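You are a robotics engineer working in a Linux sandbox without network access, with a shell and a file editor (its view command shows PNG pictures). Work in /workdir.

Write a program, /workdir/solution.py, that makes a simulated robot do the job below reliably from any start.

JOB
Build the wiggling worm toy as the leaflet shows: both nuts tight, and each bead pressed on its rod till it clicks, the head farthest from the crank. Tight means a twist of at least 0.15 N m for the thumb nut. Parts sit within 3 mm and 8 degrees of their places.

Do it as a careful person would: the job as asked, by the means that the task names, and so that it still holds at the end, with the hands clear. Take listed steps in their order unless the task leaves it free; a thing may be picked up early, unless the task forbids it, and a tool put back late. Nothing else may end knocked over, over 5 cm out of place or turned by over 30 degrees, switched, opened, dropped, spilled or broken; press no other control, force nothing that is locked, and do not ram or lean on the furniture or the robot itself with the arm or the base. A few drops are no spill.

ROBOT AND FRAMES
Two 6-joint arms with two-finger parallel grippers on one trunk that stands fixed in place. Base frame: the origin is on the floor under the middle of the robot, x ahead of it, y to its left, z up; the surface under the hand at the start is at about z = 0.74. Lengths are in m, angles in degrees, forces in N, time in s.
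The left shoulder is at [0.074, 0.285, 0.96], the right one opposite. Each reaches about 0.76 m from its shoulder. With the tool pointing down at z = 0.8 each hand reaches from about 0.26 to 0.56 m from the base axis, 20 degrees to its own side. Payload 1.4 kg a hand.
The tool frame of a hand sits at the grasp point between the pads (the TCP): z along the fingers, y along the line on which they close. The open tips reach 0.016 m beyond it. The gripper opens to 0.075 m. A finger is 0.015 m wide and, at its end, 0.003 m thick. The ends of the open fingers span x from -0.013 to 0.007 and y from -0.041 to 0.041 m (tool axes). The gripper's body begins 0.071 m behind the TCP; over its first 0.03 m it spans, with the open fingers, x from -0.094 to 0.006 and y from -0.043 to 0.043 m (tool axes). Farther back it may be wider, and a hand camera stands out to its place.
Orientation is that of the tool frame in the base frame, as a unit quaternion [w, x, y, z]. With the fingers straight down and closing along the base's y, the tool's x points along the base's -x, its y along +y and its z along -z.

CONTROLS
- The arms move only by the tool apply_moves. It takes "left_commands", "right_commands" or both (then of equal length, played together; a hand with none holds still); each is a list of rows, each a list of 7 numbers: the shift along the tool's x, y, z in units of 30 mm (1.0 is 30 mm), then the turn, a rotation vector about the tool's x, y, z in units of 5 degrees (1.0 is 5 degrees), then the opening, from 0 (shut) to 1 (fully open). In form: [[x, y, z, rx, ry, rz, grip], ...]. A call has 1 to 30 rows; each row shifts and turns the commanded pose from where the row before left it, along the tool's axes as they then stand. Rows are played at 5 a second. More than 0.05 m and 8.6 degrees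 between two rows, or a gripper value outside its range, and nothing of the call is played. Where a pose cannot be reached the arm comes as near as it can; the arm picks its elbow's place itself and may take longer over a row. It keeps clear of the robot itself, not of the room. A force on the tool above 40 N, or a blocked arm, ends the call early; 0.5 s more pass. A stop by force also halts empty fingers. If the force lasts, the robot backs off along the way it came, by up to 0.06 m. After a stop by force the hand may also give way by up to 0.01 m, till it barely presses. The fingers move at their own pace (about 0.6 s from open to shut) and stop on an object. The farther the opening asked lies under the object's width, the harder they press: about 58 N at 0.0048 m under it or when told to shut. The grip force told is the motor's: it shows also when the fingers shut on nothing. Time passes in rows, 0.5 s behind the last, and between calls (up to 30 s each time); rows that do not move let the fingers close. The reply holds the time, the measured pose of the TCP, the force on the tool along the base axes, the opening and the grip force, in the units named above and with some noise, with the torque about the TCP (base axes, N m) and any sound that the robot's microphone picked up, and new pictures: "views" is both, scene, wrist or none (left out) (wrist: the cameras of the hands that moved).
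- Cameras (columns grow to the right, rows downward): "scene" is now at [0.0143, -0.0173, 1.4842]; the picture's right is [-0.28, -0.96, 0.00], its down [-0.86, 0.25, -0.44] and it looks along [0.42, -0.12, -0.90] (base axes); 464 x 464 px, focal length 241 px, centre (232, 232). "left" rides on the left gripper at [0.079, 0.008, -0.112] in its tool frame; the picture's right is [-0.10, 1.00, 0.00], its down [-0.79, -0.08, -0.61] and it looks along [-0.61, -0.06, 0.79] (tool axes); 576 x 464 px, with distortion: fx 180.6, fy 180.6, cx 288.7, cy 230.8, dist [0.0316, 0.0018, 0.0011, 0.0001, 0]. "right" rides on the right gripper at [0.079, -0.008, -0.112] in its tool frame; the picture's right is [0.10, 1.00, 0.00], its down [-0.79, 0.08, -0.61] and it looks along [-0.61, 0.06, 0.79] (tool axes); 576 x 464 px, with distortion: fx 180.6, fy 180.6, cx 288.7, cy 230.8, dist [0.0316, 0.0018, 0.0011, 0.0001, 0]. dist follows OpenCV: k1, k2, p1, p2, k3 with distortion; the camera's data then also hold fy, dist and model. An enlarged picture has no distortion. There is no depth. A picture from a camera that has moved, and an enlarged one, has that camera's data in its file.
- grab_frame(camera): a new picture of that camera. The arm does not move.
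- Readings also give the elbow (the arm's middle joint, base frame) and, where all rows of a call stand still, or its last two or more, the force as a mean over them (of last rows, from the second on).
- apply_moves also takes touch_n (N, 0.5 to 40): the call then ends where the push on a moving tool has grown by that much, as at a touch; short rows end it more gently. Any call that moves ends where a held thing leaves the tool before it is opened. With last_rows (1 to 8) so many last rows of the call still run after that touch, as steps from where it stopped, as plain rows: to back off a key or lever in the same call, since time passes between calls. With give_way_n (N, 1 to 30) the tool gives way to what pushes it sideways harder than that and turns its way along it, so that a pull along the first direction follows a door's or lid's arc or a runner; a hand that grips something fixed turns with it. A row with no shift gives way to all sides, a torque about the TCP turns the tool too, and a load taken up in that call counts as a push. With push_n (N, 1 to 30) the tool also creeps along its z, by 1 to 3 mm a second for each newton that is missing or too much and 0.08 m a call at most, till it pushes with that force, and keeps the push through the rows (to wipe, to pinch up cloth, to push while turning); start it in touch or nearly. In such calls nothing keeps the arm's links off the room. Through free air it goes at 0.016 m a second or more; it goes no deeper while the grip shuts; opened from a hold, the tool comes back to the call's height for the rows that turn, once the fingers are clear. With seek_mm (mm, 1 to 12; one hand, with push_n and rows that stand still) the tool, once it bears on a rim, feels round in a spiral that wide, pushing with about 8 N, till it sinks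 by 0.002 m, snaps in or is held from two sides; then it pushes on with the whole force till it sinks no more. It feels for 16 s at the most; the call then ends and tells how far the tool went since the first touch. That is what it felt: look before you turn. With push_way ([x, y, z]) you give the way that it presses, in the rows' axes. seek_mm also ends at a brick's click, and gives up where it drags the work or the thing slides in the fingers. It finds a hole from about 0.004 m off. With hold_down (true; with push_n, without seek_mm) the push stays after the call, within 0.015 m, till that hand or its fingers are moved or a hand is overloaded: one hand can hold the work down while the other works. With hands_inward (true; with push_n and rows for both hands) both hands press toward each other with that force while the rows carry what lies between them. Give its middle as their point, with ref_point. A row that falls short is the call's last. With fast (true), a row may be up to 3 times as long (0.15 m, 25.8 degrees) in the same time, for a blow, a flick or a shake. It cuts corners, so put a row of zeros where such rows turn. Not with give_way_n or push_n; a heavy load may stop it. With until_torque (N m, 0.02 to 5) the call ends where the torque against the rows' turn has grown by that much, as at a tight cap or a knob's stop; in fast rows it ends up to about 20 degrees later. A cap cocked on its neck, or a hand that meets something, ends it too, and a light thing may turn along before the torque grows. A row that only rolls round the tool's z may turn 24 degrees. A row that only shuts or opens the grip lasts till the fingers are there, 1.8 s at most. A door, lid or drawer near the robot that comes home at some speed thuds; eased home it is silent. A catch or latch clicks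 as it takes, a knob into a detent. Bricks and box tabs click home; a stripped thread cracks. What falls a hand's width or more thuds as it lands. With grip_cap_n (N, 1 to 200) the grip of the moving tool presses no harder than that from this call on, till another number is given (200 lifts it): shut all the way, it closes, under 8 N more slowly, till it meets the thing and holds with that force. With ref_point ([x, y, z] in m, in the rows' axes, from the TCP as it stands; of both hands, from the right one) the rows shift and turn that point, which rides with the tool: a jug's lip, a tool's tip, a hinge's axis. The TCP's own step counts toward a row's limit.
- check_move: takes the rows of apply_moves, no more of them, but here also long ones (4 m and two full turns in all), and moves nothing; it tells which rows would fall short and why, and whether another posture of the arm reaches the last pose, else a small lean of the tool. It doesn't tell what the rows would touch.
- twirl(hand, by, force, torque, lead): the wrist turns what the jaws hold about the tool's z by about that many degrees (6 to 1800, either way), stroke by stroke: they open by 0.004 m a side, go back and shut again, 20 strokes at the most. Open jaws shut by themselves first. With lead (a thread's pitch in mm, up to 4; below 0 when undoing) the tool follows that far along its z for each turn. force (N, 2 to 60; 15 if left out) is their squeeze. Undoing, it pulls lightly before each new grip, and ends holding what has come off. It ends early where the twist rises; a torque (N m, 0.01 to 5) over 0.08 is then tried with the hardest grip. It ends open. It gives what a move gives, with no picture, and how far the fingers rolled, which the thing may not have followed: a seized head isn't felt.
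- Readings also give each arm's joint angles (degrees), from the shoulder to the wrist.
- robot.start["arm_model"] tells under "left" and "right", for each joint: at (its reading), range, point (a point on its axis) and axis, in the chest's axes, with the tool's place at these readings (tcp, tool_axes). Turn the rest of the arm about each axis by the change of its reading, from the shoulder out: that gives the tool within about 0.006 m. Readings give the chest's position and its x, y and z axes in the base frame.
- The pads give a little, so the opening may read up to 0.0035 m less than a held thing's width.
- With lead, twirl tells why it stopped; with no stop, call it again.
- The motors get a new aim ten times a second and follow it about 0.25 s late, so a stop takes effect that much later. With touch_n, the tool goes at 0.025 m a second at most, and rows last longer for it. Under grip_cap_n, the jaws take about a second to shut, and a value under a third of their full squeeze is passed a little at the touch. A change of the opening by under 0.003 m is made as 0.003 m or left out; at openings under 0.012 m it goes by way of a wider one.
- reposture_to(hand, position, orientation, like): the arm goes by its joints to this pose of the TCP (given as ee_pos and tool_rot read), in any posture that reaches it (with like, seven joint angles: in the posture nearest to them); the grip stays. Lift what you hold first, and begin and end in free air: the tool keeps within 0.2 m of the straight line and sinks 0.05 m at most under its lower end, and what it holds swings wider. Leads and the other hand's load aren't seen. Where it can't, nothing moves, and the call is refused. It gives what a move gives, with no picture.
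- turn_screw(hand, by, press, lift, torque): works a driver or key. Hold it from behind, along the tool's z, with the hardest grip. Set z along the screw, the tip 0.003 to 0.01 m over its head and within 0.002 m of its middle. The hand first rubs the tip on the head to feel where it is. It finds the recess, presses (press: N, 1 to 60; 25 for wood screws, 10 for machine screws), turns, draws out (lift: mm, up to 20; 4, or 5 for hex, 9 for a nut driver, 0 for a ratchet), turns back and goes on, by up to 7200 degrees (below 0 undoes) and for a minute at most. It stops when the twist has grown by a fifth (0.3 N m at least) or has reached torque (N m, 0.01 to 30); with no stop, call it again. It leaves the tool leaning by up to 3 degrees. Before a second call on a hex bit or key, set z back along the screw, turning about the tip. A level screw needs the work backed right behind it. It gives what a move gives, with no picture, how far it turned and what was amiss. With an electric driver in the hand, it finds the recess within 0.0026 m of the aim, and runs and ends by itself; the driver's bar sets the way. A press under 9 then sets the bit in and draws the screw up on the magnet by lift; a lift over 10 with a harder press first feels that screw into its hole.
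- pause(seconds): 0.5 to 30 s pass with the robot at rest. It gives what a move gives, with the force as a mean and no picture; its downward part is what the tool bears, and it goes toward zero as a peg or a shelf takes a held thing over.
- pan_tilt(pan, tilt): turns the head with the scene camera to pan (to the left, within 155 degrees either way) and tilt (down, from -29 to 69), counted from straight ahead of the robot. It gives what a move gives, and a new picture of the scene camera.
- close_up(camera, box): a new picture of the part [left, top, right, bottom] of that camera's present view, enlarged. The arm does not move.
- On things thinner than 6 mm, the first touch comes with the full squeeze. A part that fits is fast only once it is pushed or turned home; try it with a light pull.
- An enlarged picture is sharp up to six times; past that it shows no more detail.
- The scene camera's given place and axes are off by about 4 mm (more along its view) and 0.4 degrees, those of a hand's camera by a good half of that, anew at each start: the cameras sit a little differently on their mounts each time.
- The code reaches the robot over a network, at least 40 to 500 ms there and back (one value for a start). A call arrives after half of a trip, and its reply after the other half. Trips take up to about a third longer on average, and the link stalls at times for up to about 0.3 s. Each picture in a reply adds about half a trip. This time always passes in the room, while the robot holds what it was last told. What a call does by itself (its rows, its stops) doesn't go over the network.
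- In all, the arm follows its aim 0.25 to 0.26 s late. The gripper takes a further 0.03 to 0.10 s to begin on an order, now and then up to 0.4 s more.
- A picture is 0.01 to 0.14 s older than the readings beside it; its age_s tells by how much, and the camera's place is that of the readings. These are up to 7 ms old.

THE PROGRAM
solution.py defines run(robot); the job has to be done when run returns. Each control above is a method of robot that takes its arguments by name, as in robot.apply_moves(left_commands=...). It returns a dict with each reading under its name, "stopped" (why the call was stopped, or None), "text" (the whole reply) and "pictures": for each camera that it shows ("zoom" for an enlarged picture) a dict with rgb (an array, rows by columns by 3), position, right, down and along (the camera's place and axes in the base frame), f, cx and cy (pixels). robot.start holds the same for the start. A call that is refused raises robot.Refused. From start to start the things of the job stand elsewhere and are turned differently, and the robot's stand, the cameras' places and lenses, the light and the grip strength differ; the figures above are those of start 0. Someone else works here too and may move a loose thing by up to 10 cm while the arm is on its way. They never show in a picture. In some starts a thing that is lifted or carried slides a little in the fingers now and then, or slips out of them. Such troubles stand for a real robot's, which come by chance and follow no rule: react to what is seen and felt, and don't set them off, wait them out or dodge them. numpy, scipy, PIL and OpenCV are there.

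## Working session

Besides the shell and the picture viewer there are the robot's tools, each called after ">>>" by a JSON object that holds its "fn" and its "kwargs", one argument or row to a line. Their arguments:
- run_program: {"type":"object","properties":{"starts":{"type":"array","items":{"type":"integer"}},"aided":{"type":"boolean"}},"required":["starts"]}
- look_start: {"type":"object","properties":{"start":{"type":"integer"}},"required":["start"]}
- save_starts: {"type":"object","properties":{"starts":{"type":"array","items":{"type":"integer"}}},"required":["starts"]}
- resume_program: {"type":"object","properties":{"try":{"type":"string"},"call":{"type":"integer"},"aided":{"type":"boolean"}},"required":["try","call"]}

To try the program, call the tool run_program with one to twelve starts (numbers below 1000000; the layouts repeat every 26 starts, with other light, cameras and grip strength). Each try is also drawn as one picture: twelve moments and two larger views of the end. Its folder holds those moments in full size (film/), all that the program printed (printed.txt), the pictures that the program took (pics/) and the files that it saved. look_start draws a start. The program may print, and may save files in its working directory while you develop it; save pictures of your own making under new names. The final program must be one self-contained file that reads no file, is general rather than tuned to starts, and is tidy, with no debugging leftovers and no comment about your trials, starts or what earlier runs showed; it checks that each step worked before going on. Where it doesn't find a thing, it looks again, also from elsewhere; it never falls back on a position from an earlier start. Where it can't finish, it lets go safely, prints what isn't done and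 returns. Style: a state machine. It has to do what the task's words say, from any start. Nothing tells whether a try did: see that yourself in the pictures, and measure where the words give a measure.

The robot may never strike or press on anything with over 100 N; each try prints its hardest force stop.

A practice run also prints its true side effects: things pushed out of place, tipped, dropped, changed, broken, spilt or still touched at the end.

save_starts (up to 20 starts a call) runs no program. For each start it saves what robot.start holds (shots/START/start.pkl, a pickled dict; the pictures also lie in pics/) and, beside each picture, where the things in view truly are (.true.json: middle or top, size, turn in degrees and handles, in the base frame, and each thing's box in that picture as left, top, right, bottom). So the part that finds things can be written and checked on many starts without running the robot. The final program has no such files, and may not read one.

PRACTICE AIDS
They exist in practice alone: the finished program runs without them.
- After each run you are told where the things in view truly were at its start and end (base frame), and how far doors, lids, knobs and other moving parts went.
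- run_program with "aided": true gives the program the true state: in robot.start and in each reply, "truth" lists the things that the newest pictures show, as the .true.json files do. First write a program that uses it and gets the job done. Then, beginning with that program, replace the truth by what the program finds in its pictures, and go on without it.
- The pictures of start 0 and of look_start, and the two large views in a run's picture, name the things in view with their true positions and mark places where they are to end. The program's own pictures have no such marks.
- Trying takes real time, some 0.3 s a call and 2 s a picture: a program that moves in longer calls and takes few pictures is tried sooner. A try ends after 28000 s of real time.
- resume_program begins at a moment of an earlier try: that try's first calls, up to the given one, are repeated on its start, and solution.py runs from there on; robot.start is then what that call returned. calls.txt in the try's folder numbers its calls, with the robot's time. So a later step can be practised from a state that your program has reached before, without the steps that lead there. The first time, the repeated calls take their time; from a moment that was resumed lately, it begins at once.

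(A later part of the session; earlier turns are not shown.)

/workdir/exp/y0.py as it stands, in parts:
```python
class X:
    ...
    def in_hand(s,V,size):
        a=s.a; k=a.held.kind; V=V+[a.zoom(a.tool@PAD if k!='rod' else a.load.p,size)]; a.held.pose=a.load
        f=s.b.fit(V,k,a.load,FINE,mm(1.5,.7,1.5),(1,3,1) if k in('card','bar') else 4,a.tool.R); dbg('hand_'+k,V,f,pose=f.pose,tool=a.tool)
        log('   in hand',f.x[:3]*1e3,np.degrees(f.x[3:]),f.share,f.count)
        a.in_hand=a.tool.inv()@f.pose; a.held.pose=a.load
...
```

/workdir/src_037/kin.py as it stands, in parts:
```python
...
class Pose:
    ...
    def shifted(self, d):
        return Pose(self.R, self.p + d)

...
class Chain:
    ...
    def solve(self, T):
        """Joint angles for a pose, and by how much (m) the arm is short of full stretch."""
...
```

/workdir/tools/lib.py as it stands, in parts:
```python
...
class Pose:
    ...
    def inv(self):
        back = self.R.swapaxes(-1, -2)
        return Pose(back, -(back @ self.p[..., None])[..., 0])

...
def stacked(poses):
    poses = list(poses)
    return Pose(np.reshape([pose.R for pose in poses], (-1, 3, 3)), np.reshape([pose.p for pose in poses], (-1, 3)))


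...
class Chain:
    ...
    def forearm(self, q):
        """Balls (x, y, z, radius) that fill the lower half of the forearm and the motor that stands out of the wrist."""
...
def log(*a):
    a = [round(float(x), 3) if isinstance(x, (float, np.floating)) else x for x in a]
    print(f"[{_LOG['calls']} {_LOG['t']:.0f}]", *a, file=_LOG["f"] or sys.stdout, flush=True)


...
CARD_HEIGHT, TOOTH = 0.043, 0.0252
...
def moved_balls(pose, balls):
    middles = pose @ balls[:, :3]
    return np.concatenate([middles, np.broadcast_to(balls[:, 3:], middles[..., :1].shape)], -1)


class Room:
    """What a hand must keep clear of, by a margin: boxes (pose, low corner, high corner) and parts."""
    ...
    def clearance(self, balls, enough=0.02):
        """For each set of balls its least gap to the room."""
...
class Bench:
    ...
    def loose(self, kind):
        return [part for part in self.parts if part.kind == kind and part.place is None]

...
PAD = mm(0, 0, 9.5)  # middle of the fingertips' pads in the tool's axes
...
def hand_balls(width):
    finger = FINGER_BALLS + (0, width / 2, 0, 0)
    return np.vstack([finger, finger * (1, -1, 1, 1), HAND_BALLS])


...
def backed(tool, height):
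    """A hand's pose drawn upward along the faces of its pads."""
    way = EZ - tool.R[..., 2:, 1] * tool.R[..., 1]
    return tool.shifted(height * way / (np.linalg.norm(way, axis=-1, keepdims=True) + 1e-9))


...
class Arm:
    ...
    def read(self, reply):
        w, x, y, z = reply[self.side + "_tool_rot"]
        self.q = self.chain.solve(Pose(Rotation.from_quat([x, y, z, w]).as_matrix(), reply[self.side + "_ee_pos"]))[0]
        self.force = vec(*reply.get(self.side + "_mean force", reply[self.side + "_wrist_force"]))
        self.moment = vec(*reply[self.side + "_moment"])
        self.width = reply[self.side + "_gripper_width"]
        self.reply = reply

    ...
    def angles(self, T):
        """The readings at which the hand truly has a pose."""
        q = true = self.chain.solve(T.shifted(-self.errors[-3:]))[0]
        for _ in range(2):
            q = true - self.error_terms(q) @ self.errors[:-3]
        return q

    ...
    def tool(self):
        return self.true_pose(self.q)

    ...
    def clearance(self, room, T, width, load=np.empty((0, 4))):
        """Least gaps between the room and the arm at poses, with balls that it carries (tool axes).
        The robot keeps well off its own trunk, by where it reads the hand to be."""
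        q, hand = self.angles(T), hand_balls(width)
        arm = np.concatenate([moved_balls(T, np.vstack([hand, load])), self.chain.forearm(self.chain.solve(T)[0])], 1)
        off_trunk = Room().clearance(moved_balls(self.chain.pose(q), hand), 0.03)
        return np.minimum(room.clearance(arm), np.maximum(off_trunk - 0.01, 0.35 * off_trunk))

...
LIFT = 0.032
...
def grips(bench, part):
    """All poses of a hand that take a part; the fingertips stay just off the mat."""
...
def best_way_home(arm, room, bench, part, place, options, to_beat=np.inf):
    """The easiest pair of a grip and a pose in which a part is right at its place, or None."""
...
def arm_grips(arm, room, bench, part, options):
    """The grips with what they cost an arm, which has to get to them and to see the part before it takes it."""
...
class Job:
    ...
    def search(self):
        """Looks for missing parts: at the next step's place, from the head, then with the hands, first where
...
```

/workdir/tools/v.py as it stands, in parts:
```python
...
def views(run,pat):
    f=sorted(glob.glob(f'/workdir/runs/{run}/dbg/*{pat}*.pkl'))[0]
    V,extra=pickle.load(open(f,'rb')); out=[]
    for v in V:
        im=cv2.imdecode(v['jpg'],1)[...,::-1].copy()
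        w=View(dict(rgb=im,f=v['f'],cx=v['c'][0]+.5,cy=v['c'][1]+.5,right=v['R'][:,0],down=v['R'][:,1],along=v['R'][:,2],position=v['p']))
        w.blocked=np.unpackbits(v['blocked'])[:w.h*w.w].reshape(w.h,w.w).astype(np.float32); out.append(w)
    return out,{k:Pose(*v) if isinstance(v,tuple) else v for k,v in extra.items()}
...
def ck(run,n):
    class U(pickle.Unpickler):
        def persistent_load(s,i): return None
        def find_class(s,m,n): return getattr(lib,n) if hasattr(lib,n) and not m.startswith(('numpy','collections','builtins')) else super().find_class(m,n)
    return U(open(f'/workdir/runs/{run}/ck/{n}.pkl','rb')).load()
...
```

```bash
cd /workdir && sed -n 87,111p src/find.py; sed -n 124,239p src/find.py; sed -n 249,358p src/find.py
```

```text
    def is_level(self, point):
        """Whether a bead at a point is clear of the mat's edge."""
        return self.floor_under(point, 0.005) == self.floor_under(point, -0.0145)

    def is_ready(self, part):
        """Whether a loose part can go straight to its place. A bead has to stand on its flat, on level ground."""
        return part.kind not in BEADS or (self.is_level(part.pose.p) and part.pose.R[2, 2] > 0.99 and not part.maybe_tipped)

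    def home(self, kind, place, short=0.0):
        """Where a part belongs, or so far short of that, and how much higher it first meets what takes it."""
        if kind in BEADS:
            top = self.fitted("rod", place).pose @ (ROD_HALF * EZ)
            return Pose(self.toy.R, top - BEAD_SEAT * EZ), BEAD_FLAT + BEAD_SEAT
        if kind == "rod":
            x, y, z = cam_middles(self.phase)[place]
            z += np.sqrt(CAM_R ** 2 - max(abs(x) - 0.003, 0) ** 2)
            point, entry = vec(0, y, z + ROD_HALF), BAR_TOP - z
        elif kind == "nut":
            point, entry = vec(0, STUD_Y[place], BAR_TOP + NUT_HALF), STUD_TOP - BAR_TOP
        elif kind == "bar":
            point, entry = (BAR_TOP - BAR_HALF[2]) * EZ, STUD_TOP - POSTS[0][1][2]
        else:
            point, entry = CARD_HOME, SLOTS[0][1][2] - CARD_HOME[2]
        return self.toy @ Pose(None, point + short * EZ), entry - short

    def screens(self, parts, toy=None, boxes=TOY_BOXES):
        """The large things that can hide something: pairs of a pose and boxes."""
        return [(toy or self.toy, boxes), (self.shaft, CRANK), (self.site, [RACK, HOLDER, MAT]),
                (self.site @ LEAFLET[0], [LEAFLET[1:]]), (Pose(), TRUNK[:1]),
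                *((part.pose, [SCREENS[part.kind]]) for part in parts if part.kind in SCREENS)]

    def hidden_share(self, point, eyes, own=None):
        """What share of a small patch round a point is hidden from each of many eyes."""
        screens = [(pose.inv(), pose.inv() @ eyes, boxes) for pose, boxes in self.screens(set(self.parts) - {own})]
        return np.mean([np.any([behind(places, back @ corner, boxes) for back, places, boxes in screens], 0)
                        for corner in ring(point + 0.004 * EZ, EZ, 0.013, 4)[:, :3]], 0)

    def in_sight(self, view, points, own=None, boxes=TOY_BOXES):
        """Which points neither the kit nor the robot hide in a view. They may belong to a part of their own."""
        others = [part for part in self.parts
                  if not (own and part.kind == own.kind and (part.kind in SCREENS or part.pose.gap(own.pose)[0] < 0.02))]
        screens = self.screens(others, own.pose if own and own.kind == "frame" else None, boxes)
        seen = view.sample(view.project(points), view.blocked) < 0.5
        for pose, solids in screens:
            back = pose.inv()
            seen &= ~behind(back @ points, back @ view.pose.p, solids)
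        for part in others:
            if part.kind in BEADS and (own or part.place is not None):
                seen &= ~behind_ball(points, view.pose.p, part.pose.p, BEAD_R)
        return seen

    def fit(self, views, kind, pose, reaches, shift=0.004, tilt=4.0, axes=np.eye(3), pivot=None):
        """Pose of a part near a guess, which is good to shift (m) and tilt (degrees) along each of the axes."""
        sigma = np.r_[np.broadcast_to(shift, 3), np.radians(np.broadcast_to(tilt, 3)) * (kind not in BEADS), kind in SWELL]
        free = np.eye(7)[:, sigma > 0]

        def at(x):
            return pose.turned(rot(axes @ free[3:6] @ x), pivot).shifted(axes @ free[:3] @ x)

        def shape(x, view):
            now = at(x)
            rows, seen = OUTLINES[kind](now.inv() @ view.pose.p)
            return placed(now, rows * np.r_[1 + SWELL.get(kind, 0 * EZ) * (free[6] @ x), 1, 1, 1]), seen

        def sight(x, view, points):
            return self.in_sight(view, points, Part(kind, at(x)))

        def colour(view):
            return COLOURS[kind](view) | (kind in BEADS and COLOURS["grey"](view) | (view.val < 0.14))

        fit = Fit(views, shape, np.zeros(free.shape[1]), sigma @ free, reaches, colour if kind in COLOURS else None, sight)
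        fit.pose = at(fit.x)
        return fit

    def shows(self, view, part):
        """Whether a view would show most of a part."""
        points = part.pose @ part.balls()[:, :3] + 0.004 * EZ
        return np.mean(self.in_sight(view, points, part) & view.inside(view.project(points), 10)) > 0.5

    def seek(self, views, kind, pose, shift, tilt, axes=np.eye(3), pivot=None):
        """Likely poses of a part that may be off a guess by as much as shift (m) and tilt (degrees)."""
        def at(x):
            return pose.turned(rot(x[:, 3:] @ axes.T), pivot).shifted(x[:, :3] @ axes.T)

        outlines, masks = [], [COLOURS.get(kind, COLOURS["bar"])(view) for view in views]
        for view in views:
            rows, seen = OUTLINES[kind](pose.inv() @ view.pose.p)
            rows = rows[seen & self.in_sight(view, pose @ rows[:, :3], Part(kind, pose))]
            outlines.append(rows[::1 + len(rows) // 200])
        return at(likeliest(views, outlines, masks, at, np.r_[shift, np.radians(tilt)], max(shift) / 12))

    def move_toy(self, pose):
        shift, self.toy = pose @ self.toy.inv(), pose
        for part in self.parts:
            if part.place is not None:
                part.pose = shift @ part.pose

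    def track_toy(self, views):
        """Follows the toy, which is light and slides: by its bar once that is on, else by its frame.
        Tells whether the views show it."""
        bar = self.fitted("bar", 0)
        kind, on_toy = ("bar", self.toy.inv() @ bar.pose) if bar else ("frame", Pose())
        pose = self.toy @ on_toy  # DEV

        def fit_from(toy, reaches):
            return self.fit(views, kind, toy @ on_toy, reaches, mm(4, 4, 0), (0, 0, 1.5))

        fit = fit_from(self.toy, FINE)
        for span in (15, 40, 100):
            if fit.share < (0.56 if span == 15 else 0.45):
                guesses = [self.toy, *self.seek(views, "frame", self.toy, mm(span, span, 0), (0, 0, min(0.4 * span, 30)))]
                other = max((fit_from(guess, WIDE) for guess in guesses), key=lambda f: f.share)
                fit = other if other.share > fit.share + 0.05 else fit
        log("   toy", kind, (pose.inv() @ fit.pose).p[:2] * 1e3, np.degrees(rotvec(pose.R.T @ fit.pose.R)[2]), fit.share, fit.count)  # DEV
        dbg("toy", views, fit, toy=self.toy, pose=fit.pose)  # DEV
        if fit.share > (0.34 if self.fitted("rod", 0) else 0.4) and fit.count > 40:
            self.move_toy(fit.pose @ on_toy.inv())
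            return True
        return False

    def track_cams(self, views):
        """Follows the camshaft, which turns under a hard push on a rod, and what rides on it."""
        def shape(x, view):
            eye = self.toy.inv() @ view.pose.p
            rows = np.vstack([flanks(c - CAM_HALF * EY, c + CAM_HALF * EY, CAM_R, eye, 6) for c in cam_middles(x[0])])
            return placed(self.toy, rows), np.ones(len(rows), bool)

        def sight(_, view, points):
            return self.in_sight(view, points, boxes=FRAME_BOXES)

        fit = max((Fit(views, shape, [self.phase + d], [20], FINE, COLOURS["cam"], sight) for d in range(0, 360, 40)),
                  key=lambda f: f.count * f.share)
        log("   cams", wrap(fit.x[0]), fit.share, fit.count, fit.error)  # DEV
        if fit.share > 0.55 and fit.count > 15:
            before = [self.home("rod", i)[0].p for i in range(8)]
            self.phase = wrap(fit.x[0])
            for part in self.parts:
                if part.place is not None and part.kind in BEADS + ("rod",):
                    part.pose = part.pose.shifted(self.home("rod", part.place)[0].p - before[part.place])
        return fit  # DEV

    def round_spots(self, view, kind, near=None, radius=0.0):
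        """Places where something round of the kind's size and colour seems to lie, best first."""
        size, height = (NUT_R, NUT_HALF) if kind == "nut" else (BEAD_R, BEAD_FLAT)
        x, y = np.meshgrid(np.arange(-0.23, 0.32, 0.003), np.arange(-0.56, 0.45, 0.003))
        X = self.site @ np.c_[x.ravel(), y.ravel(), np.zeros(x.size)]
        if near is not None:
            X = X[np.linalg.norm((X - near)[:, :2], axis=1) < radius]
        X[:, 2] = self.floor_under(X, -0.006) + height
        mask = COLOURS[kind](view).astype(np.float32)
        X = X[view.inside(view.project(X), 5) & (view.scale(X) * size > 7)]
        X = X[view.sample(view.project(X), cv2.blur(mask, (15, 15))) > 0.4]
        X = X[self.in_sight(view, X + 0.004 * EZ)]
        X = X[self.room(*self.parts).clearance(np.c_[X + 0.009 * EZ, np.full(len(X), 0.009)][:, None]) > 0]
        u = np.cross(X - view.pose.p, view.pose.R[:, 1])
        v = np.cross(X - view.pose.p, u)
        u, v = (size * a / np.linalg.norm(a, axis=1, keepdims=True) for a in (u, v))
        a = np.arange(16)[:, None] * np.pi / 8
        uv = view.project(X)
        spokes = (view.project(X + u) - uv)[:, None] * np.cos(a) + (view.project(X + v) - uv)[:, None] * np.sin(a)
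        core, inner, outer = (uv[:, None] + k * spokes for k in (0.45, 0.78, 1.22))
        fill = (view.sample(core, mask).mean(1) + view.sample(inner, mask).mean(1)) / 2
        step = np.linalg.norm(np.sqrt(view.sample(inner) + 4) - np.sqrt(view.sample(outer) + 4), axis=2)
        rim = np.minimum(step / 1.6, 1).mean(1)
        spots = []
        for i in np.argsort(-(fill + rim - 0.5 * view.sample(outer, mask).mean(1))):
            if fill[i] > 0.68 and rim[i] > 0.7 and all(norm(X[i] - s) > 0.007 for s in spots):
                spots.append(X[i])
        return spots[:60]

    def resting_tilts(self, point, reach, tilt):
        """Ways for a flat part to lie at a point: level, or leaning over an edge of the mat."""
        p = self.site.inv() @ point
        ways = [np.eye(3)]
        for out, gap in ((-EX, p[0] - MAT[0][0]), (-EY, p[1] - MAT[0][1]), (EY, MAT[1][1] - p[1])):
            if abs(gap) < reach:
                ways.append(turn(np.cross(EZ, self.site.R @ out), tilt))
        return ways

    def find_round(self, views, kind, near=None, radius=0.0):
        """Fits of the loose nuts, or beads of a kind, that the views show."""
        found, (share, count) = [], (0.66, 35) if kind == "grey" else (0.58, 25)
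        for view in views:
            for spot in self.round_spots(view, kind, near, radius):
                if any(norm(spot - f.pose.p) < 0.02 for f in found):
                    continue
                guesses = [Pose(None, spot)]
                if kind == "nut":
                    edgewise = view.on_level(view.project(spot), MAT_Z + 0.0035)
                    guesses += [Pose(R, edgewise) for R in self.resting_tilts(spot, 0.02, 32)[1:]]
                shift = mm(5, 5, 2 if kind == "nut" else 0)
                fit = max((self.fit(views, kind, g, ROUGH[1:], shift, (5, 5, 15)) for g in guesses), key=lambda f: f.share)
                if fit.share > share and fit.count > count and all(norm(fit.pose.p - f.pose.p) > 0.02 for f in found):
                    found.append(fit)
        return found

    def find_bar(self, views):
        """Fits of the loose guide bar, found by its row of holes."""
        holes = []
        for view in views:
            size = 2 * int(0.008 * view.scale(self.site.p)) + 1
            around = cv2.morphologyEx(view.val, cv2.MORPH_CLOSE, np.ones((size, size), np.uint8))
            brown = (COLOURS["bar"](view) & (view.val > 0.6 * around)).astype(np.float32)
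            for X in view.on_level(blobs(view.val < 0.55 * around, size ** 2 / 14), MAT_Z + 2 * BAR_HALF[2]):
                rim = view.project(ring(X, EZ, 0.009, 16)[:, :3])
                if view.inside(rim).all() and view.sample(rim, brown).mean() > 0.9:
                    if all(norm(X - h) > 0.008 for h in holes):
                        holes.append(X)
        pattern, best = np.array(ROD_Y + list(STUD_Y)), (6.5, None)
        for a, b in itertools.combinations(holes, 2):
            for y in pattern if norm(b - a) > 0.11 else ():
                gaps = np.linalg.norm((a + np.outer(pattern - y, unit(b - a)))[:, None] - np.array(holes), axis=2)
                score = tukey(gaps.min(1), 0.008).sum()
                best = max(best, (score, (a - y * unit(b - a), unit(b - a))), key=lambda c: c[0])
        if best[1] is None:
            return []
        top, along = best[1]
        along *= np.sign(along @ self.site.R[:, 1])
        level = np.c_[np.cross(along, EZ), along, EZ]
        guesses = []
        for R in self.resting_tilts(top, 0.025, 22):
            for drop in (0, 0.004, 0.009):
                p = views[0].on_level(views[0].project(top), top[2] - drop)
                guesses.append(Pose(R @ level, p - BAR_HALF[2] * R[:, 2]))
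        fit = max((self.fit(views, "bar", g, ROUGH[2:]) for g in guesses), key=lambda f: f.share)
        return [fit] if fit.share > 0.5 else []

    def find(self, views, kind, near, radius):
        """Fits of the loose parts of a kind that the views show."""
        if kind == "bar":
            return self.find_bar(views)
        if kind == "card":
            start = self.site @ Pose(None, CARD_START)
            guesses = [start, *self.seek(views, kind, start, mm(1, 60, 0), (0, CARD_PLAY, 0))]
            fits = [max((self.fit(views, kind, guess, ROUGH[2:], mm(1, 4, 0.3), (0, 4, 0.5)) for guess in guesses),
                        key=lambda f: f.share)]
        elif kind == "rod":
            fits = [self.fit(views, kind, self.site @ Pose(None, hole + ROD_HALF * EZ), FINE, mm(1, 1, 0), (0.3, 0.3, 0))
                    for hole in RACK_HOLES]
        else:
            return self.find_round(views, kind, near, radius)
        log("   find", kind, vec(*(f.share for f in fits)))  # DEV
        return [fit for fit in fits if fit.share > 0.35]

    def update(self, views, kinds, near=None, radius=0.0):
        """Adds the loose parts that the views show and that aren't known yet."""
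        for kind in kinds:
            for fit in self.find(views, kind, near, radius):
                if all(norm(p - fit.pose.p) > 0.015 for p in [part.pose.p for part in self.parts] + self.empty_spots):
                    self.parts.append(Part(kind, fit.pose))
```

```bash
cd /workdir && ls runs/037_start151 runs/037_start151/dbg | head -24 | tr '\n' ' '; sed -n 40,50p runs/037_start151/calls.txt | cut -c1-200; grep -h "RISE" runs/037_start1*/log.txt | awk '{print $1,$4,$5}' | tr '\n' ';'; for r in 132:116:140 134:68:84 136:607:625 147:494:515; do IFS=: read a b c <<< $r; echo; tools/l1 037_start$a $b $c " toy |placed|seen" 70; done
```

```text
runs/037_start151: calls.txt ck dbg film film.png log.txt pics printed.txt solution.py  runs/037_start151/dbg: 0010_survey.pkl 0035_loose_card.pkl 0038_loose_card.pkl 0044_hand_card.pkl 0049_toy.pkl 0050_hand_card.pkl 0062_toy.pkl 0063_hand_card.pkl 0067_fitted_card.pkl 0067_toy.pkl 0071_loose_bar.pkl 0074_loose_bar.pkl 40 53.3 s apply_moves
41 55.5 s apply_moves
42 55.5 s close_up
43 55.6 s close_up
44 55.7 s close_up
45 57.5 s apply_moves
46 60.7 s apply_moves
47 62.3 s apply_moves
48 62.4 s close_up
49 62.5 s close_up
50 62.7 s close_up
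[53 12 -1000.0;[118 20 -1000.0;[48 16 -8.431;[168 20 -1000.0;[312 68 -1000.0;[347 68 -1000.0;[794 68 -1000.0;[1386 48 -1000.0;[1444 48 -1000.0;[103 24 -1000.0;[654 16 -1000.0;[41 4 -1000.0;[79 4 -1000.0;[1151 4 0.824;[47 12 -8.403;[578 8 0.935;[44 16 -8.446;
116 CHOOSE [('nut', 0)]; 116 APPROACH ; 116 plan left 2.435 at [-203.7 110.75 3.08] [48. 34. 112. 33. 90; 120 look left [0.05 -0.6 -0.3] [-0.13 -0. 0.06] [724. 1. 0.19 28; 121 TAKE ; 124 look left [-0.48 0.57 0.05] [0.05 0.13 0.08] [342. 1. 0.05 1; 128 TROUBLE Hindered("something is in the fingers' way"); 128 RECOVER ; 130 CHOOSE [('nut', 0)]; 130 APPROACH ; 130 plan right 2.669 at [-203.96 109.78 3.37] [50. 31. 139. -28.; 134 look right [0.62 -2.49 -1.8] [-0.55 -0.18 -0.01] [974. 1. 0.; 135 TAKE ; 138 look right [-0.77 0.25 -0.42] [-0.03 -0.17 0.28] [998. 1. 0.; 140 gripped 24.1 [0.32 0.67 1.54] 53.9; 

68 look left [0.03 -0.49 -0.3] [-0.07 -0.04 0.01] [1409. 1. 0.24 ; 68 CHOOSE [('card', 0)]; 68 CHOOSE [('bar', 0)]; 68 APPROACH ; 68 plan left 1.951 at [-204.95 87.36 7.56] [42. 14. 154. -21. 89.; 71 look left [0.93 0.27 -0.95] [0.35 -0.12 0.] [1324. 1. 0.11 692; 72 TAKE ; 75 look left [-1.56 0.76 0.27] [0.27 0.12 -0.21] [1251. 1. 0.26 ; 77 TROUBLE Hindered("something is in the fingers' way"); 77 RECOVER ; 79 CHOOSE [('bar', 0)]; 79 APPROACH ; 79 plan right 2.589 at [-204.18 87.65 5.71] [61. 39. 115. -12. 8; 83 look right [1.8 -3.18 -1.04] [-0.41 -0.27 0.01] [1147. 1. 0.0; 84 TAKE ; 

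607 CHOOSE [('rod', 5)]; 607 CHOOSE [('rod', 4)]; 607 APPROACH ; 607 plan right 0.628 at [-59.18 255.36 42.5] [48. 62. 50. 32. 90; 610 look right [0.56 -1.4 -1.73] [-0.35 -0.04 0.02] [798. 1. 0.0; 611 TAKE ; 614 look right [1.07 -1.7 -0.69] [-0.2 0.02 -0.01] [884. 1. 0.06; 616 TROUBLE Hindered("something is in the fingers' way"); 616 RECOVER ; 619 CHOOSE [('rod', 4)]; 619 APPROACH ; 619 plan right 0.693 at [-12.45 204.52 42.5] [43. 56. 63. 19. 97; 623 look right [0.51 -0.79 -0.03] [-0.09 -0.04 -0.06] [443. 1. 0; 624 TAKE ; 

494 CHOOSE [('rod', 7)]; 494 APPROACH ; 494 plan right 0.428 at [-89.47 218.65 42.5] [53. 56. 61. 29. 96; 497 look right [1.31 -2.66 -5.05] [-0.79 -0.07 -0.01] [1481. 1. ; 498 TAKE ; 501 look right [0.51 -1.5 -2.05] [-0.38 -0.02 0.01] [1670. 1. 0.; 505 TROUBLE Hindered("something is in the fingers' way"); 505 RECOVER ; 508 CHOOSE [('rod', 7)]; 508 APPROACH ; 508 plan right 0.628 at [-39.77 219.02 42.5] [47. 59. 57. 25. 83; 512 look right [0.55 -1.99 -3.39] [-0.53 -0.02 0.06] [1022. 1. 0; 513 TAKE ; 
```

```bash
cd /workdir/tools && grep -l "RISE.*-8.4" ../runs/037*/log.txt; cat > s4.py <<'E'
from v import *
lib.log=lambda *a:0
J=ck('037_start151',31); b=J.bench; a=J.arms[1]
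V,e=views('037_start151','0044_hand')
print(collections.Counter(p.kind for p in b.parts))
card=b.loose('card')[0]; a.held=card; a.in_hand=e['tool'].inv()@e['pose']; a.width=.0023; a.q=a.angles(e['tool'])
room=b.room(card)
print(a.q, b.site.inv()@e['pose'].p*1e3)
load=moved_balls(a.in_hand,card.balls())
for name,balls in (('hand',moved_balls(stacked([a.tool]),hand_balls(a.width))),('load',moved_balls(stacked([a.tool]),load)),('fore',a.chain.forearm(a.q[None]))):
    for k,s in enumerate(room.solids):
        r=Room(); r.solids=[s]; g=r.clearance(balls)[0]
        if g<0.005: print(name,k,g*1e3,b.site.inv()@s[1]*1e3)
V2,e2=views('037_start151','0050_hand'); print(a.angles(e2['tool']), b.site.inv()@e2['pose'].p*1e3)
E
python3 s4.py; cd ..; python3 tools/show.py 037_start151 0044_hand 0049_toy c=3 s=0.8 m=0
```

```text
../runs/037_start131/log.txt
../runs/037_start143/log.txt
../runs/037_start151/log.txt
Counter({'rod': 8, 'grey': 4, 'blue': 3, 'nut': 2, 'card': 1, 'bar': 1, 'head': 1})
[ 13.13  72.23  34.12  60.5   66.18 -75.73] [100.62  -0.42   5.41]
load 15 -8.446086754998298 [100.   0.   7.]
load 16 2.1822269311366367 [ 47.3 -12.4 -15. ]
[ 15.3   39.62  85.2   47.41  63.35 -72.4 ] [-31.9   -4.29  45.5 ]
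5
```

View /workdir/v/a.png

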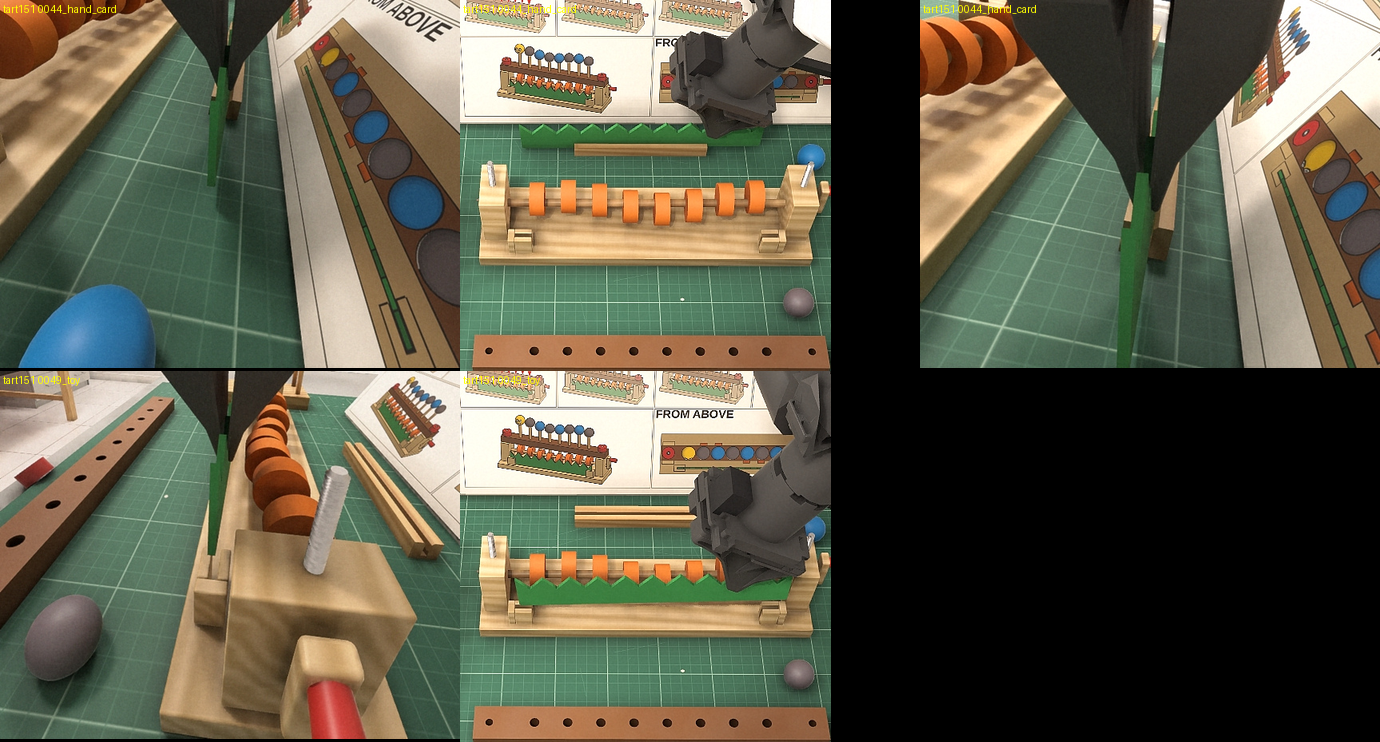

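```bash
cd /workdir/tools && cat > s4.py <<'E'
from v import *
import re
lib.log=lambda *a:0
for d in sorted(glob.glob('/workdir/runs/03[347]_*')):
    run=os.path.basename(d); L=open(d+'/log.txt').read()
    if not glob.glob(d+'/dbg/*hand_card*'): continue
    f=os.path.basename(sorted(glob.glob(d+'/dbg/*hand_card*'))[0]); n=int(f[:4])
    V,e=views(run,f[:-4]); J=ck(run,max(k for k in (int(os.path.basename(c)[:-4]) for c in glob.glob(d+'/ck/*')) if k<=n)); b=J.bench
    m=re.search(r'plan (\w+) \S+ at \[.*?\] \[(.*?)\] pitch \[(.*?)\]',L); g=re.search(r'gripped (\S+) \[(.*?)\] (\S+)',L)
    a=J.arms[m[1]=='right']; T=e['tool']
    if abs(float(m[3].split()[1]))>3: print(run[:3],run[9:],int(run[9:])%26,' '.join(m[2].split()),'lean',m[3].split()[1],'| binds',L.count('binds'),g[1],' '.join(g[2].split()),g[3],'| card',(b.site.inv()@e['pose'].p*1e3).round(),a.angles(T).round(),np.degrees(np.arcsin(-T.R[2,1])).round(1))
E
python3 s4.py
```

```text
034 107 3 10. 74. 35. 59. 56. -80. lean 6. | binds 0 2.2 -0.28 0.33 -0.58 53.8 | card [96. -1. 32.] [ 10.  71.  34.  64.  56. -80.] 5.8
034 113 9 12. 72. 39. 42. 66. -79. lean 18. | binds 2 2.3 -7.12 1.4 4.99 49.8 | card [93. -0. 34.] [ 12.  67.  40.  48.  65. -78.] 15.5
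034 114 10 9. 72. 35. 63. 68. -79. lean 10. | binds 0 2.5 -1.59 0.28 1.95 54.0 | card [102.   0.   5.] [  9.  72.  34.  64.  69. -79.] 10.0
034 122 18 18. 74. 37. 38. 70. -73. lean 22. | binds 1 2.1 -9.92 -0.27 1.06 57.9 | card [89. -2. 38.] [ 18.  67.  43.  41.  69. -71.] 18.6
034 123 19 12. 72. 37. 57. 62. -79. lean 8. | binds 0 2.3 -0.88 0.83 0.32 59.1 | card [100.  -1.   8.] [ 13.  72.  35.  60.  64. -78.] 7.9
034 126 22 14. 72. 36. 56. 58. -73. lean 6. | binds 0 2.2 0.71 0.57 3.6 53.1 | card [97. -1. 32.] [ 13.  70.  32.  62.  58. -74.] 5.5
037 131 1 7. 72. 37. 62. 62. -85. lean 8. | binds 0 2.4 -0.32 -0.67 1.56 55.9 | card [100.  -1.   6.] [  8.  71.  37.  63.  64. -85.] 8.0
037 134 4 16. 73. 34. 54. 60. -73. lean -6. | binds 0 2.1 0.35 0.34 0.14 57.0 | card [100.  -0.  39.] [ 17.  72.  28.  61.  60. -73.] -6.2
037 136 6 12. 71. 38. 57. 62. -73. lean 6. | binds 0 2.3 -0.01 -0.41 1.45 50.9 | card [96. -0. 32.] [ 12.  68.  37.  61.  62. -73.] 5.9
037 142 12 15. 73. 34. 55. 58. -69. lean 6. | binds 0 2.4 -1.12 1.28 -3.11 57.8 | card [98. -1. 39.] [ 15.  70.  34.  58.  57. -69.] 6.4
037 143 13 11. 74. 33. 61. 61. -71. lean -8. | binds 0 2.3 0.64 -0.02 -0.25 57.9 | card [101.  -0.   5.] [ 11.  74.  31.  62.  61. -71.] -7.9
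037 147 17 11. 73. 35. 60. 59. -78. lean 6. | binds 0 2.4 -0.8 0.01 -3.82 55.1 | card [96. -3. 32.] [ 11.  70.  35.  63.  59. -79.] 5.9
037 151 21 13. 72. 36. 59. 65. -76. lean 8. | binds 0 2.3 -0.19 0.93 1.91 59.1 | card [101.  -0.   5.] [ 13.  72.  34.  61.  66. -76.] 7.9
```

```bash
cd /workdir/tools && cat > s5.py <<'E'
from v import *
import re
lib.log=lambda *a:0
for run in '034_start114 034_start123 037_start131 037_start143 037_start151 037_start147 037_start134 034_start113 034_start122 034_start109'.split():
    d='/workdir/runs/'+run
    J=ck(run,min(int(os.path.basename(c)[:-4]) for c in glob.glob(d+'/ck/*'))); b=J.bench; p=b.loose('card')[0]
    o=grips(b,p); room=b.room(p); lean=np.abs(np.degrees(np.arcsin(o.tools.R[:,2,1]))).round()
    out=[]
    for a in J.arms:
        t=arm_grips(a,room,b,p,o)
        for l in sorted(set(lean)):
            pl=best_way_home(a,room,b,p,0,t._replace(costs=np.where(lean==l,t.costs,np.inf))) if np.isfinite(t.costs[lean==l]).any() else None
            if pl and sum(s[0]==a.side[0] for s in out)<4:
                sp=[a.chain.solve(backed(pl.tool,h).shifted(-a.errors[-3:]))[1]*1e3 for h in (0,LIFT)]
                out.append(f"{a.side[0]}{l:.0f}:{pl.cost:.1f}({sp[0]:.0f},{sp[1]:.0f};k{(pl.in_hand.inv()@PAD)[1]/TOOTH:.0f},p{np.degrees(np.arcsin(-pl.tool.R[2,0])):.0f})")
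    print(run[9:],int(run[9:])%26,*out)
E
python3 s5.py; sed -n '/^class Chain/,$p' ../src/kin.py
```

```text
114 10 r8:7.1(6,6;k-3,p34) r10:6.5(10,10;k-3,p22) r12:7.0(18,20;k-3,p21) r14:7.1(22,25;k-3,p16)
123 19 l18:8.8(3,8;k3,p21) l20:8.3(10,16;k3,p21) l22:9.2(4,11;k3,p15) r6:6.0(7,5;k-3,p34) r8:5.8(11,11;k-3,p28) r10:6.3(14,14;k-3,p22) r12:6.9(22,23;k-3,p21)
131 1 r8:6.0(10,9;k-3,p28) r10:6.4(15,15;k-3,p22) r12:7.0(19,20;k-3,p16) r14:7.1(27,29;k-3,p16)
143 13 l8:6.1(7,6;k2,p28) l10:6.2(14,14;k3,p22) l12:6.8(22,23;k3,p21) l14:7.0(24,27;k3,p16) r14:7.6(8,11;k-3,p33) r16:7.6(14,19;k-3,p33) r18:7.5(10,15;k-3,p27) r20:7.6(16,22;k-3,p26)
151 21 l20:8.4(9,15;k3,p21) l22:9.4(3,10;k3,p15) r6:6.4(5,3;k-3,p34) r8:5.8(9,8;k-3,p28) r10:6.2(17,17;k-3,p28) r12:6.8(19,21;k-3,p21)
147 17 l20:8.5(9,15;k3,p21) l22:9.4(3,10;k3,p15) r6:5.5(9,8;k-3,p34) r8:5.6(13,12;k-3,p28) r10:6.1(15,16;k-3,p22) r12:6.8(23,25;k-3,p21)
134 4 l6:5.2(9,7;k2,p34) l8:5.7(9,8;k3,p22) l10:6.1(17,17;k3,p22) l12:6.7(24,26;k3,p21) r12:7.8(7,9;k-3,p33) r14:7.6(14,17;k-3,p33) r16:7.3(12,17;k-3,p27) r18:7.4(19,24;k-3,p27)
113 9 r16:8.0(6,10;k-3,p27) r18:7.9(13,19;k-3,p27) r20:8.0(15,22;k-3,p21) r22:8.3(26,35;k-3,p26)
122 18 r18:9.5(3,9;k-3,p32) r20:8.4(10,17;k-3,p32) r22:8.3(11,19;k-3,p26)
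109 5 l2:3.7(16,12;k2,p34) l4:3.7(13,10;k1,p34) l6:3.9(21,19;k1,p34) l8:4.9(26,24;k3,p22) r0:2.2(21,15;k-0,p22) r2:2.5(30,25;k-0,p22) r4:2.8(39,35;k0,p22) r6:3.2(36,33;k-0,p16)
class Chain:
    """One arm's joints; angles are in degrees, without the robot's idle third reading."""
    UPPER, FORE, DROP, OUT, MOTOR = 0.264, vec(0.245, 0, 0.060), 0.074, 0.020, 0.068
    TOOL = vec(0.044, 0, 0.1663)
    LOW = vec(-148, -20, 24, -88, 2, -118)
    HIGH = vec(173, 118, 175, 88, 178, 118)
    ZERO = vec(0, 0, 90, 90, 90, 0)

    def __init__(self, side):
        self.sign = -1.0 if side == "left" else 1.0
        self.base = vec(0.06, -0.3 * self.sign, 0.96)
        self.axes = [self.sign * EZ, EY, EY, EY, -self.sign * EX, -self.sign * EZ]
        self.links = [self.OUT * EX, self.UPPER * EZ, self.FORE, -self.DROP * EZ, 0 * EZ, DOWN @ self.TOOL]

    def joints(self, q):
        """Points and axes of the joints, and the tool's pose."""
        R, p, points, axes = np.eye(3), self.base + 0 * q[..., :3], [], []
        for axis, link, a in zip(self.axes, self.links, np.radians(q - self.ZERO).T):
            R = R @ rot(a[..., None] * axis)
            points.append(p)
            axes.append(R @ axis)
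            p = p + R @ link
        return np.stack(points, -2), np.stack(axes, -2), Pose(R @ DOWN, p)

    def pose(self, q):
        return self.joints(q)[2]

    def jacobian(self, q):
        points, axes, tool = self.joints(q)
        return np.vstack([np.cross(axes, tool.p - points).T, axes.T])

    def solve(self, T):
        """Joint angles for a pose, and by how much (m) the arm is short of full stretch."""
        x, y, z = (T.p - T.R @ self.TOOL - self.base).T
        a1 = np.arctan2(y, x)
        hand = (T.R @ DOWN).T
        ahead, left = (np.cos(a) * hand[:, 0] + np.sin(a) * hand[:, 1] for a in (a1, a1 + np.pi / 2))
        pitch = np.arctan2(ahead[2], hand[2, 2])
        a5, a6 = -np.arcsin(np.clip(left[2], -1, 1)), np.arctan2(left[0], left[1])
        r, z = np.hypot(x, y) - self.OUT + self.DROP * np.sin(pitch), z + self.DROP * np.cos(pitch)
        d, fore = np.hypot(r, z), norm(self.FORE)
        bend = np.arccos(np.clip((d * d - self.UPPER ** 2 - fore ** 2) / (2 * self.UPPER * fore), -1, 1))
        a2 = np.arctan2(r, z) - np.arctan2(fore * np.sin(bend), self.UPPER + fore * np.cos(bend))
        a3 = bend - np.arctan2(self.FORE[0], self.FORE[2])
        s = self.sign
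        return np.degrees([s * a1, a2, a3, pitch - a2 - a3, -s * a5, -s * a6]).T + self.ZERO, self.UPPER + fore - d

    def forearm(self, q):
        """Balls (x, y, z, radius) that fill the lower half of the forearm and the motor that stands out of the wrist."""
        a1, a2, a3, a4 = np.radians(q - self.ZERO).T[:4]
        elbow = self.OUT + 1j * self.UPPER * np.exp(-1j * a2)
        fore = complex(*self.FORE[::2]) * np.exp(-1j * (a2 + a3))
        motor = complex(self.MOTOR, -self.DROP) * np.exp(-1j * (a2 + a3 + a4))
        spots = elbow + np.array([0.6 * fore, 0.8 * fore, fore, fore + 0.5 * motor, fore + motor])
        balls = [spots.real * np.cos(a1), self.sign * spots.real * np.sin(a1), spots.imag, 0 * spots.imag]
        return np.transpose(balls) + np.r_[self.base, 0.042]
```

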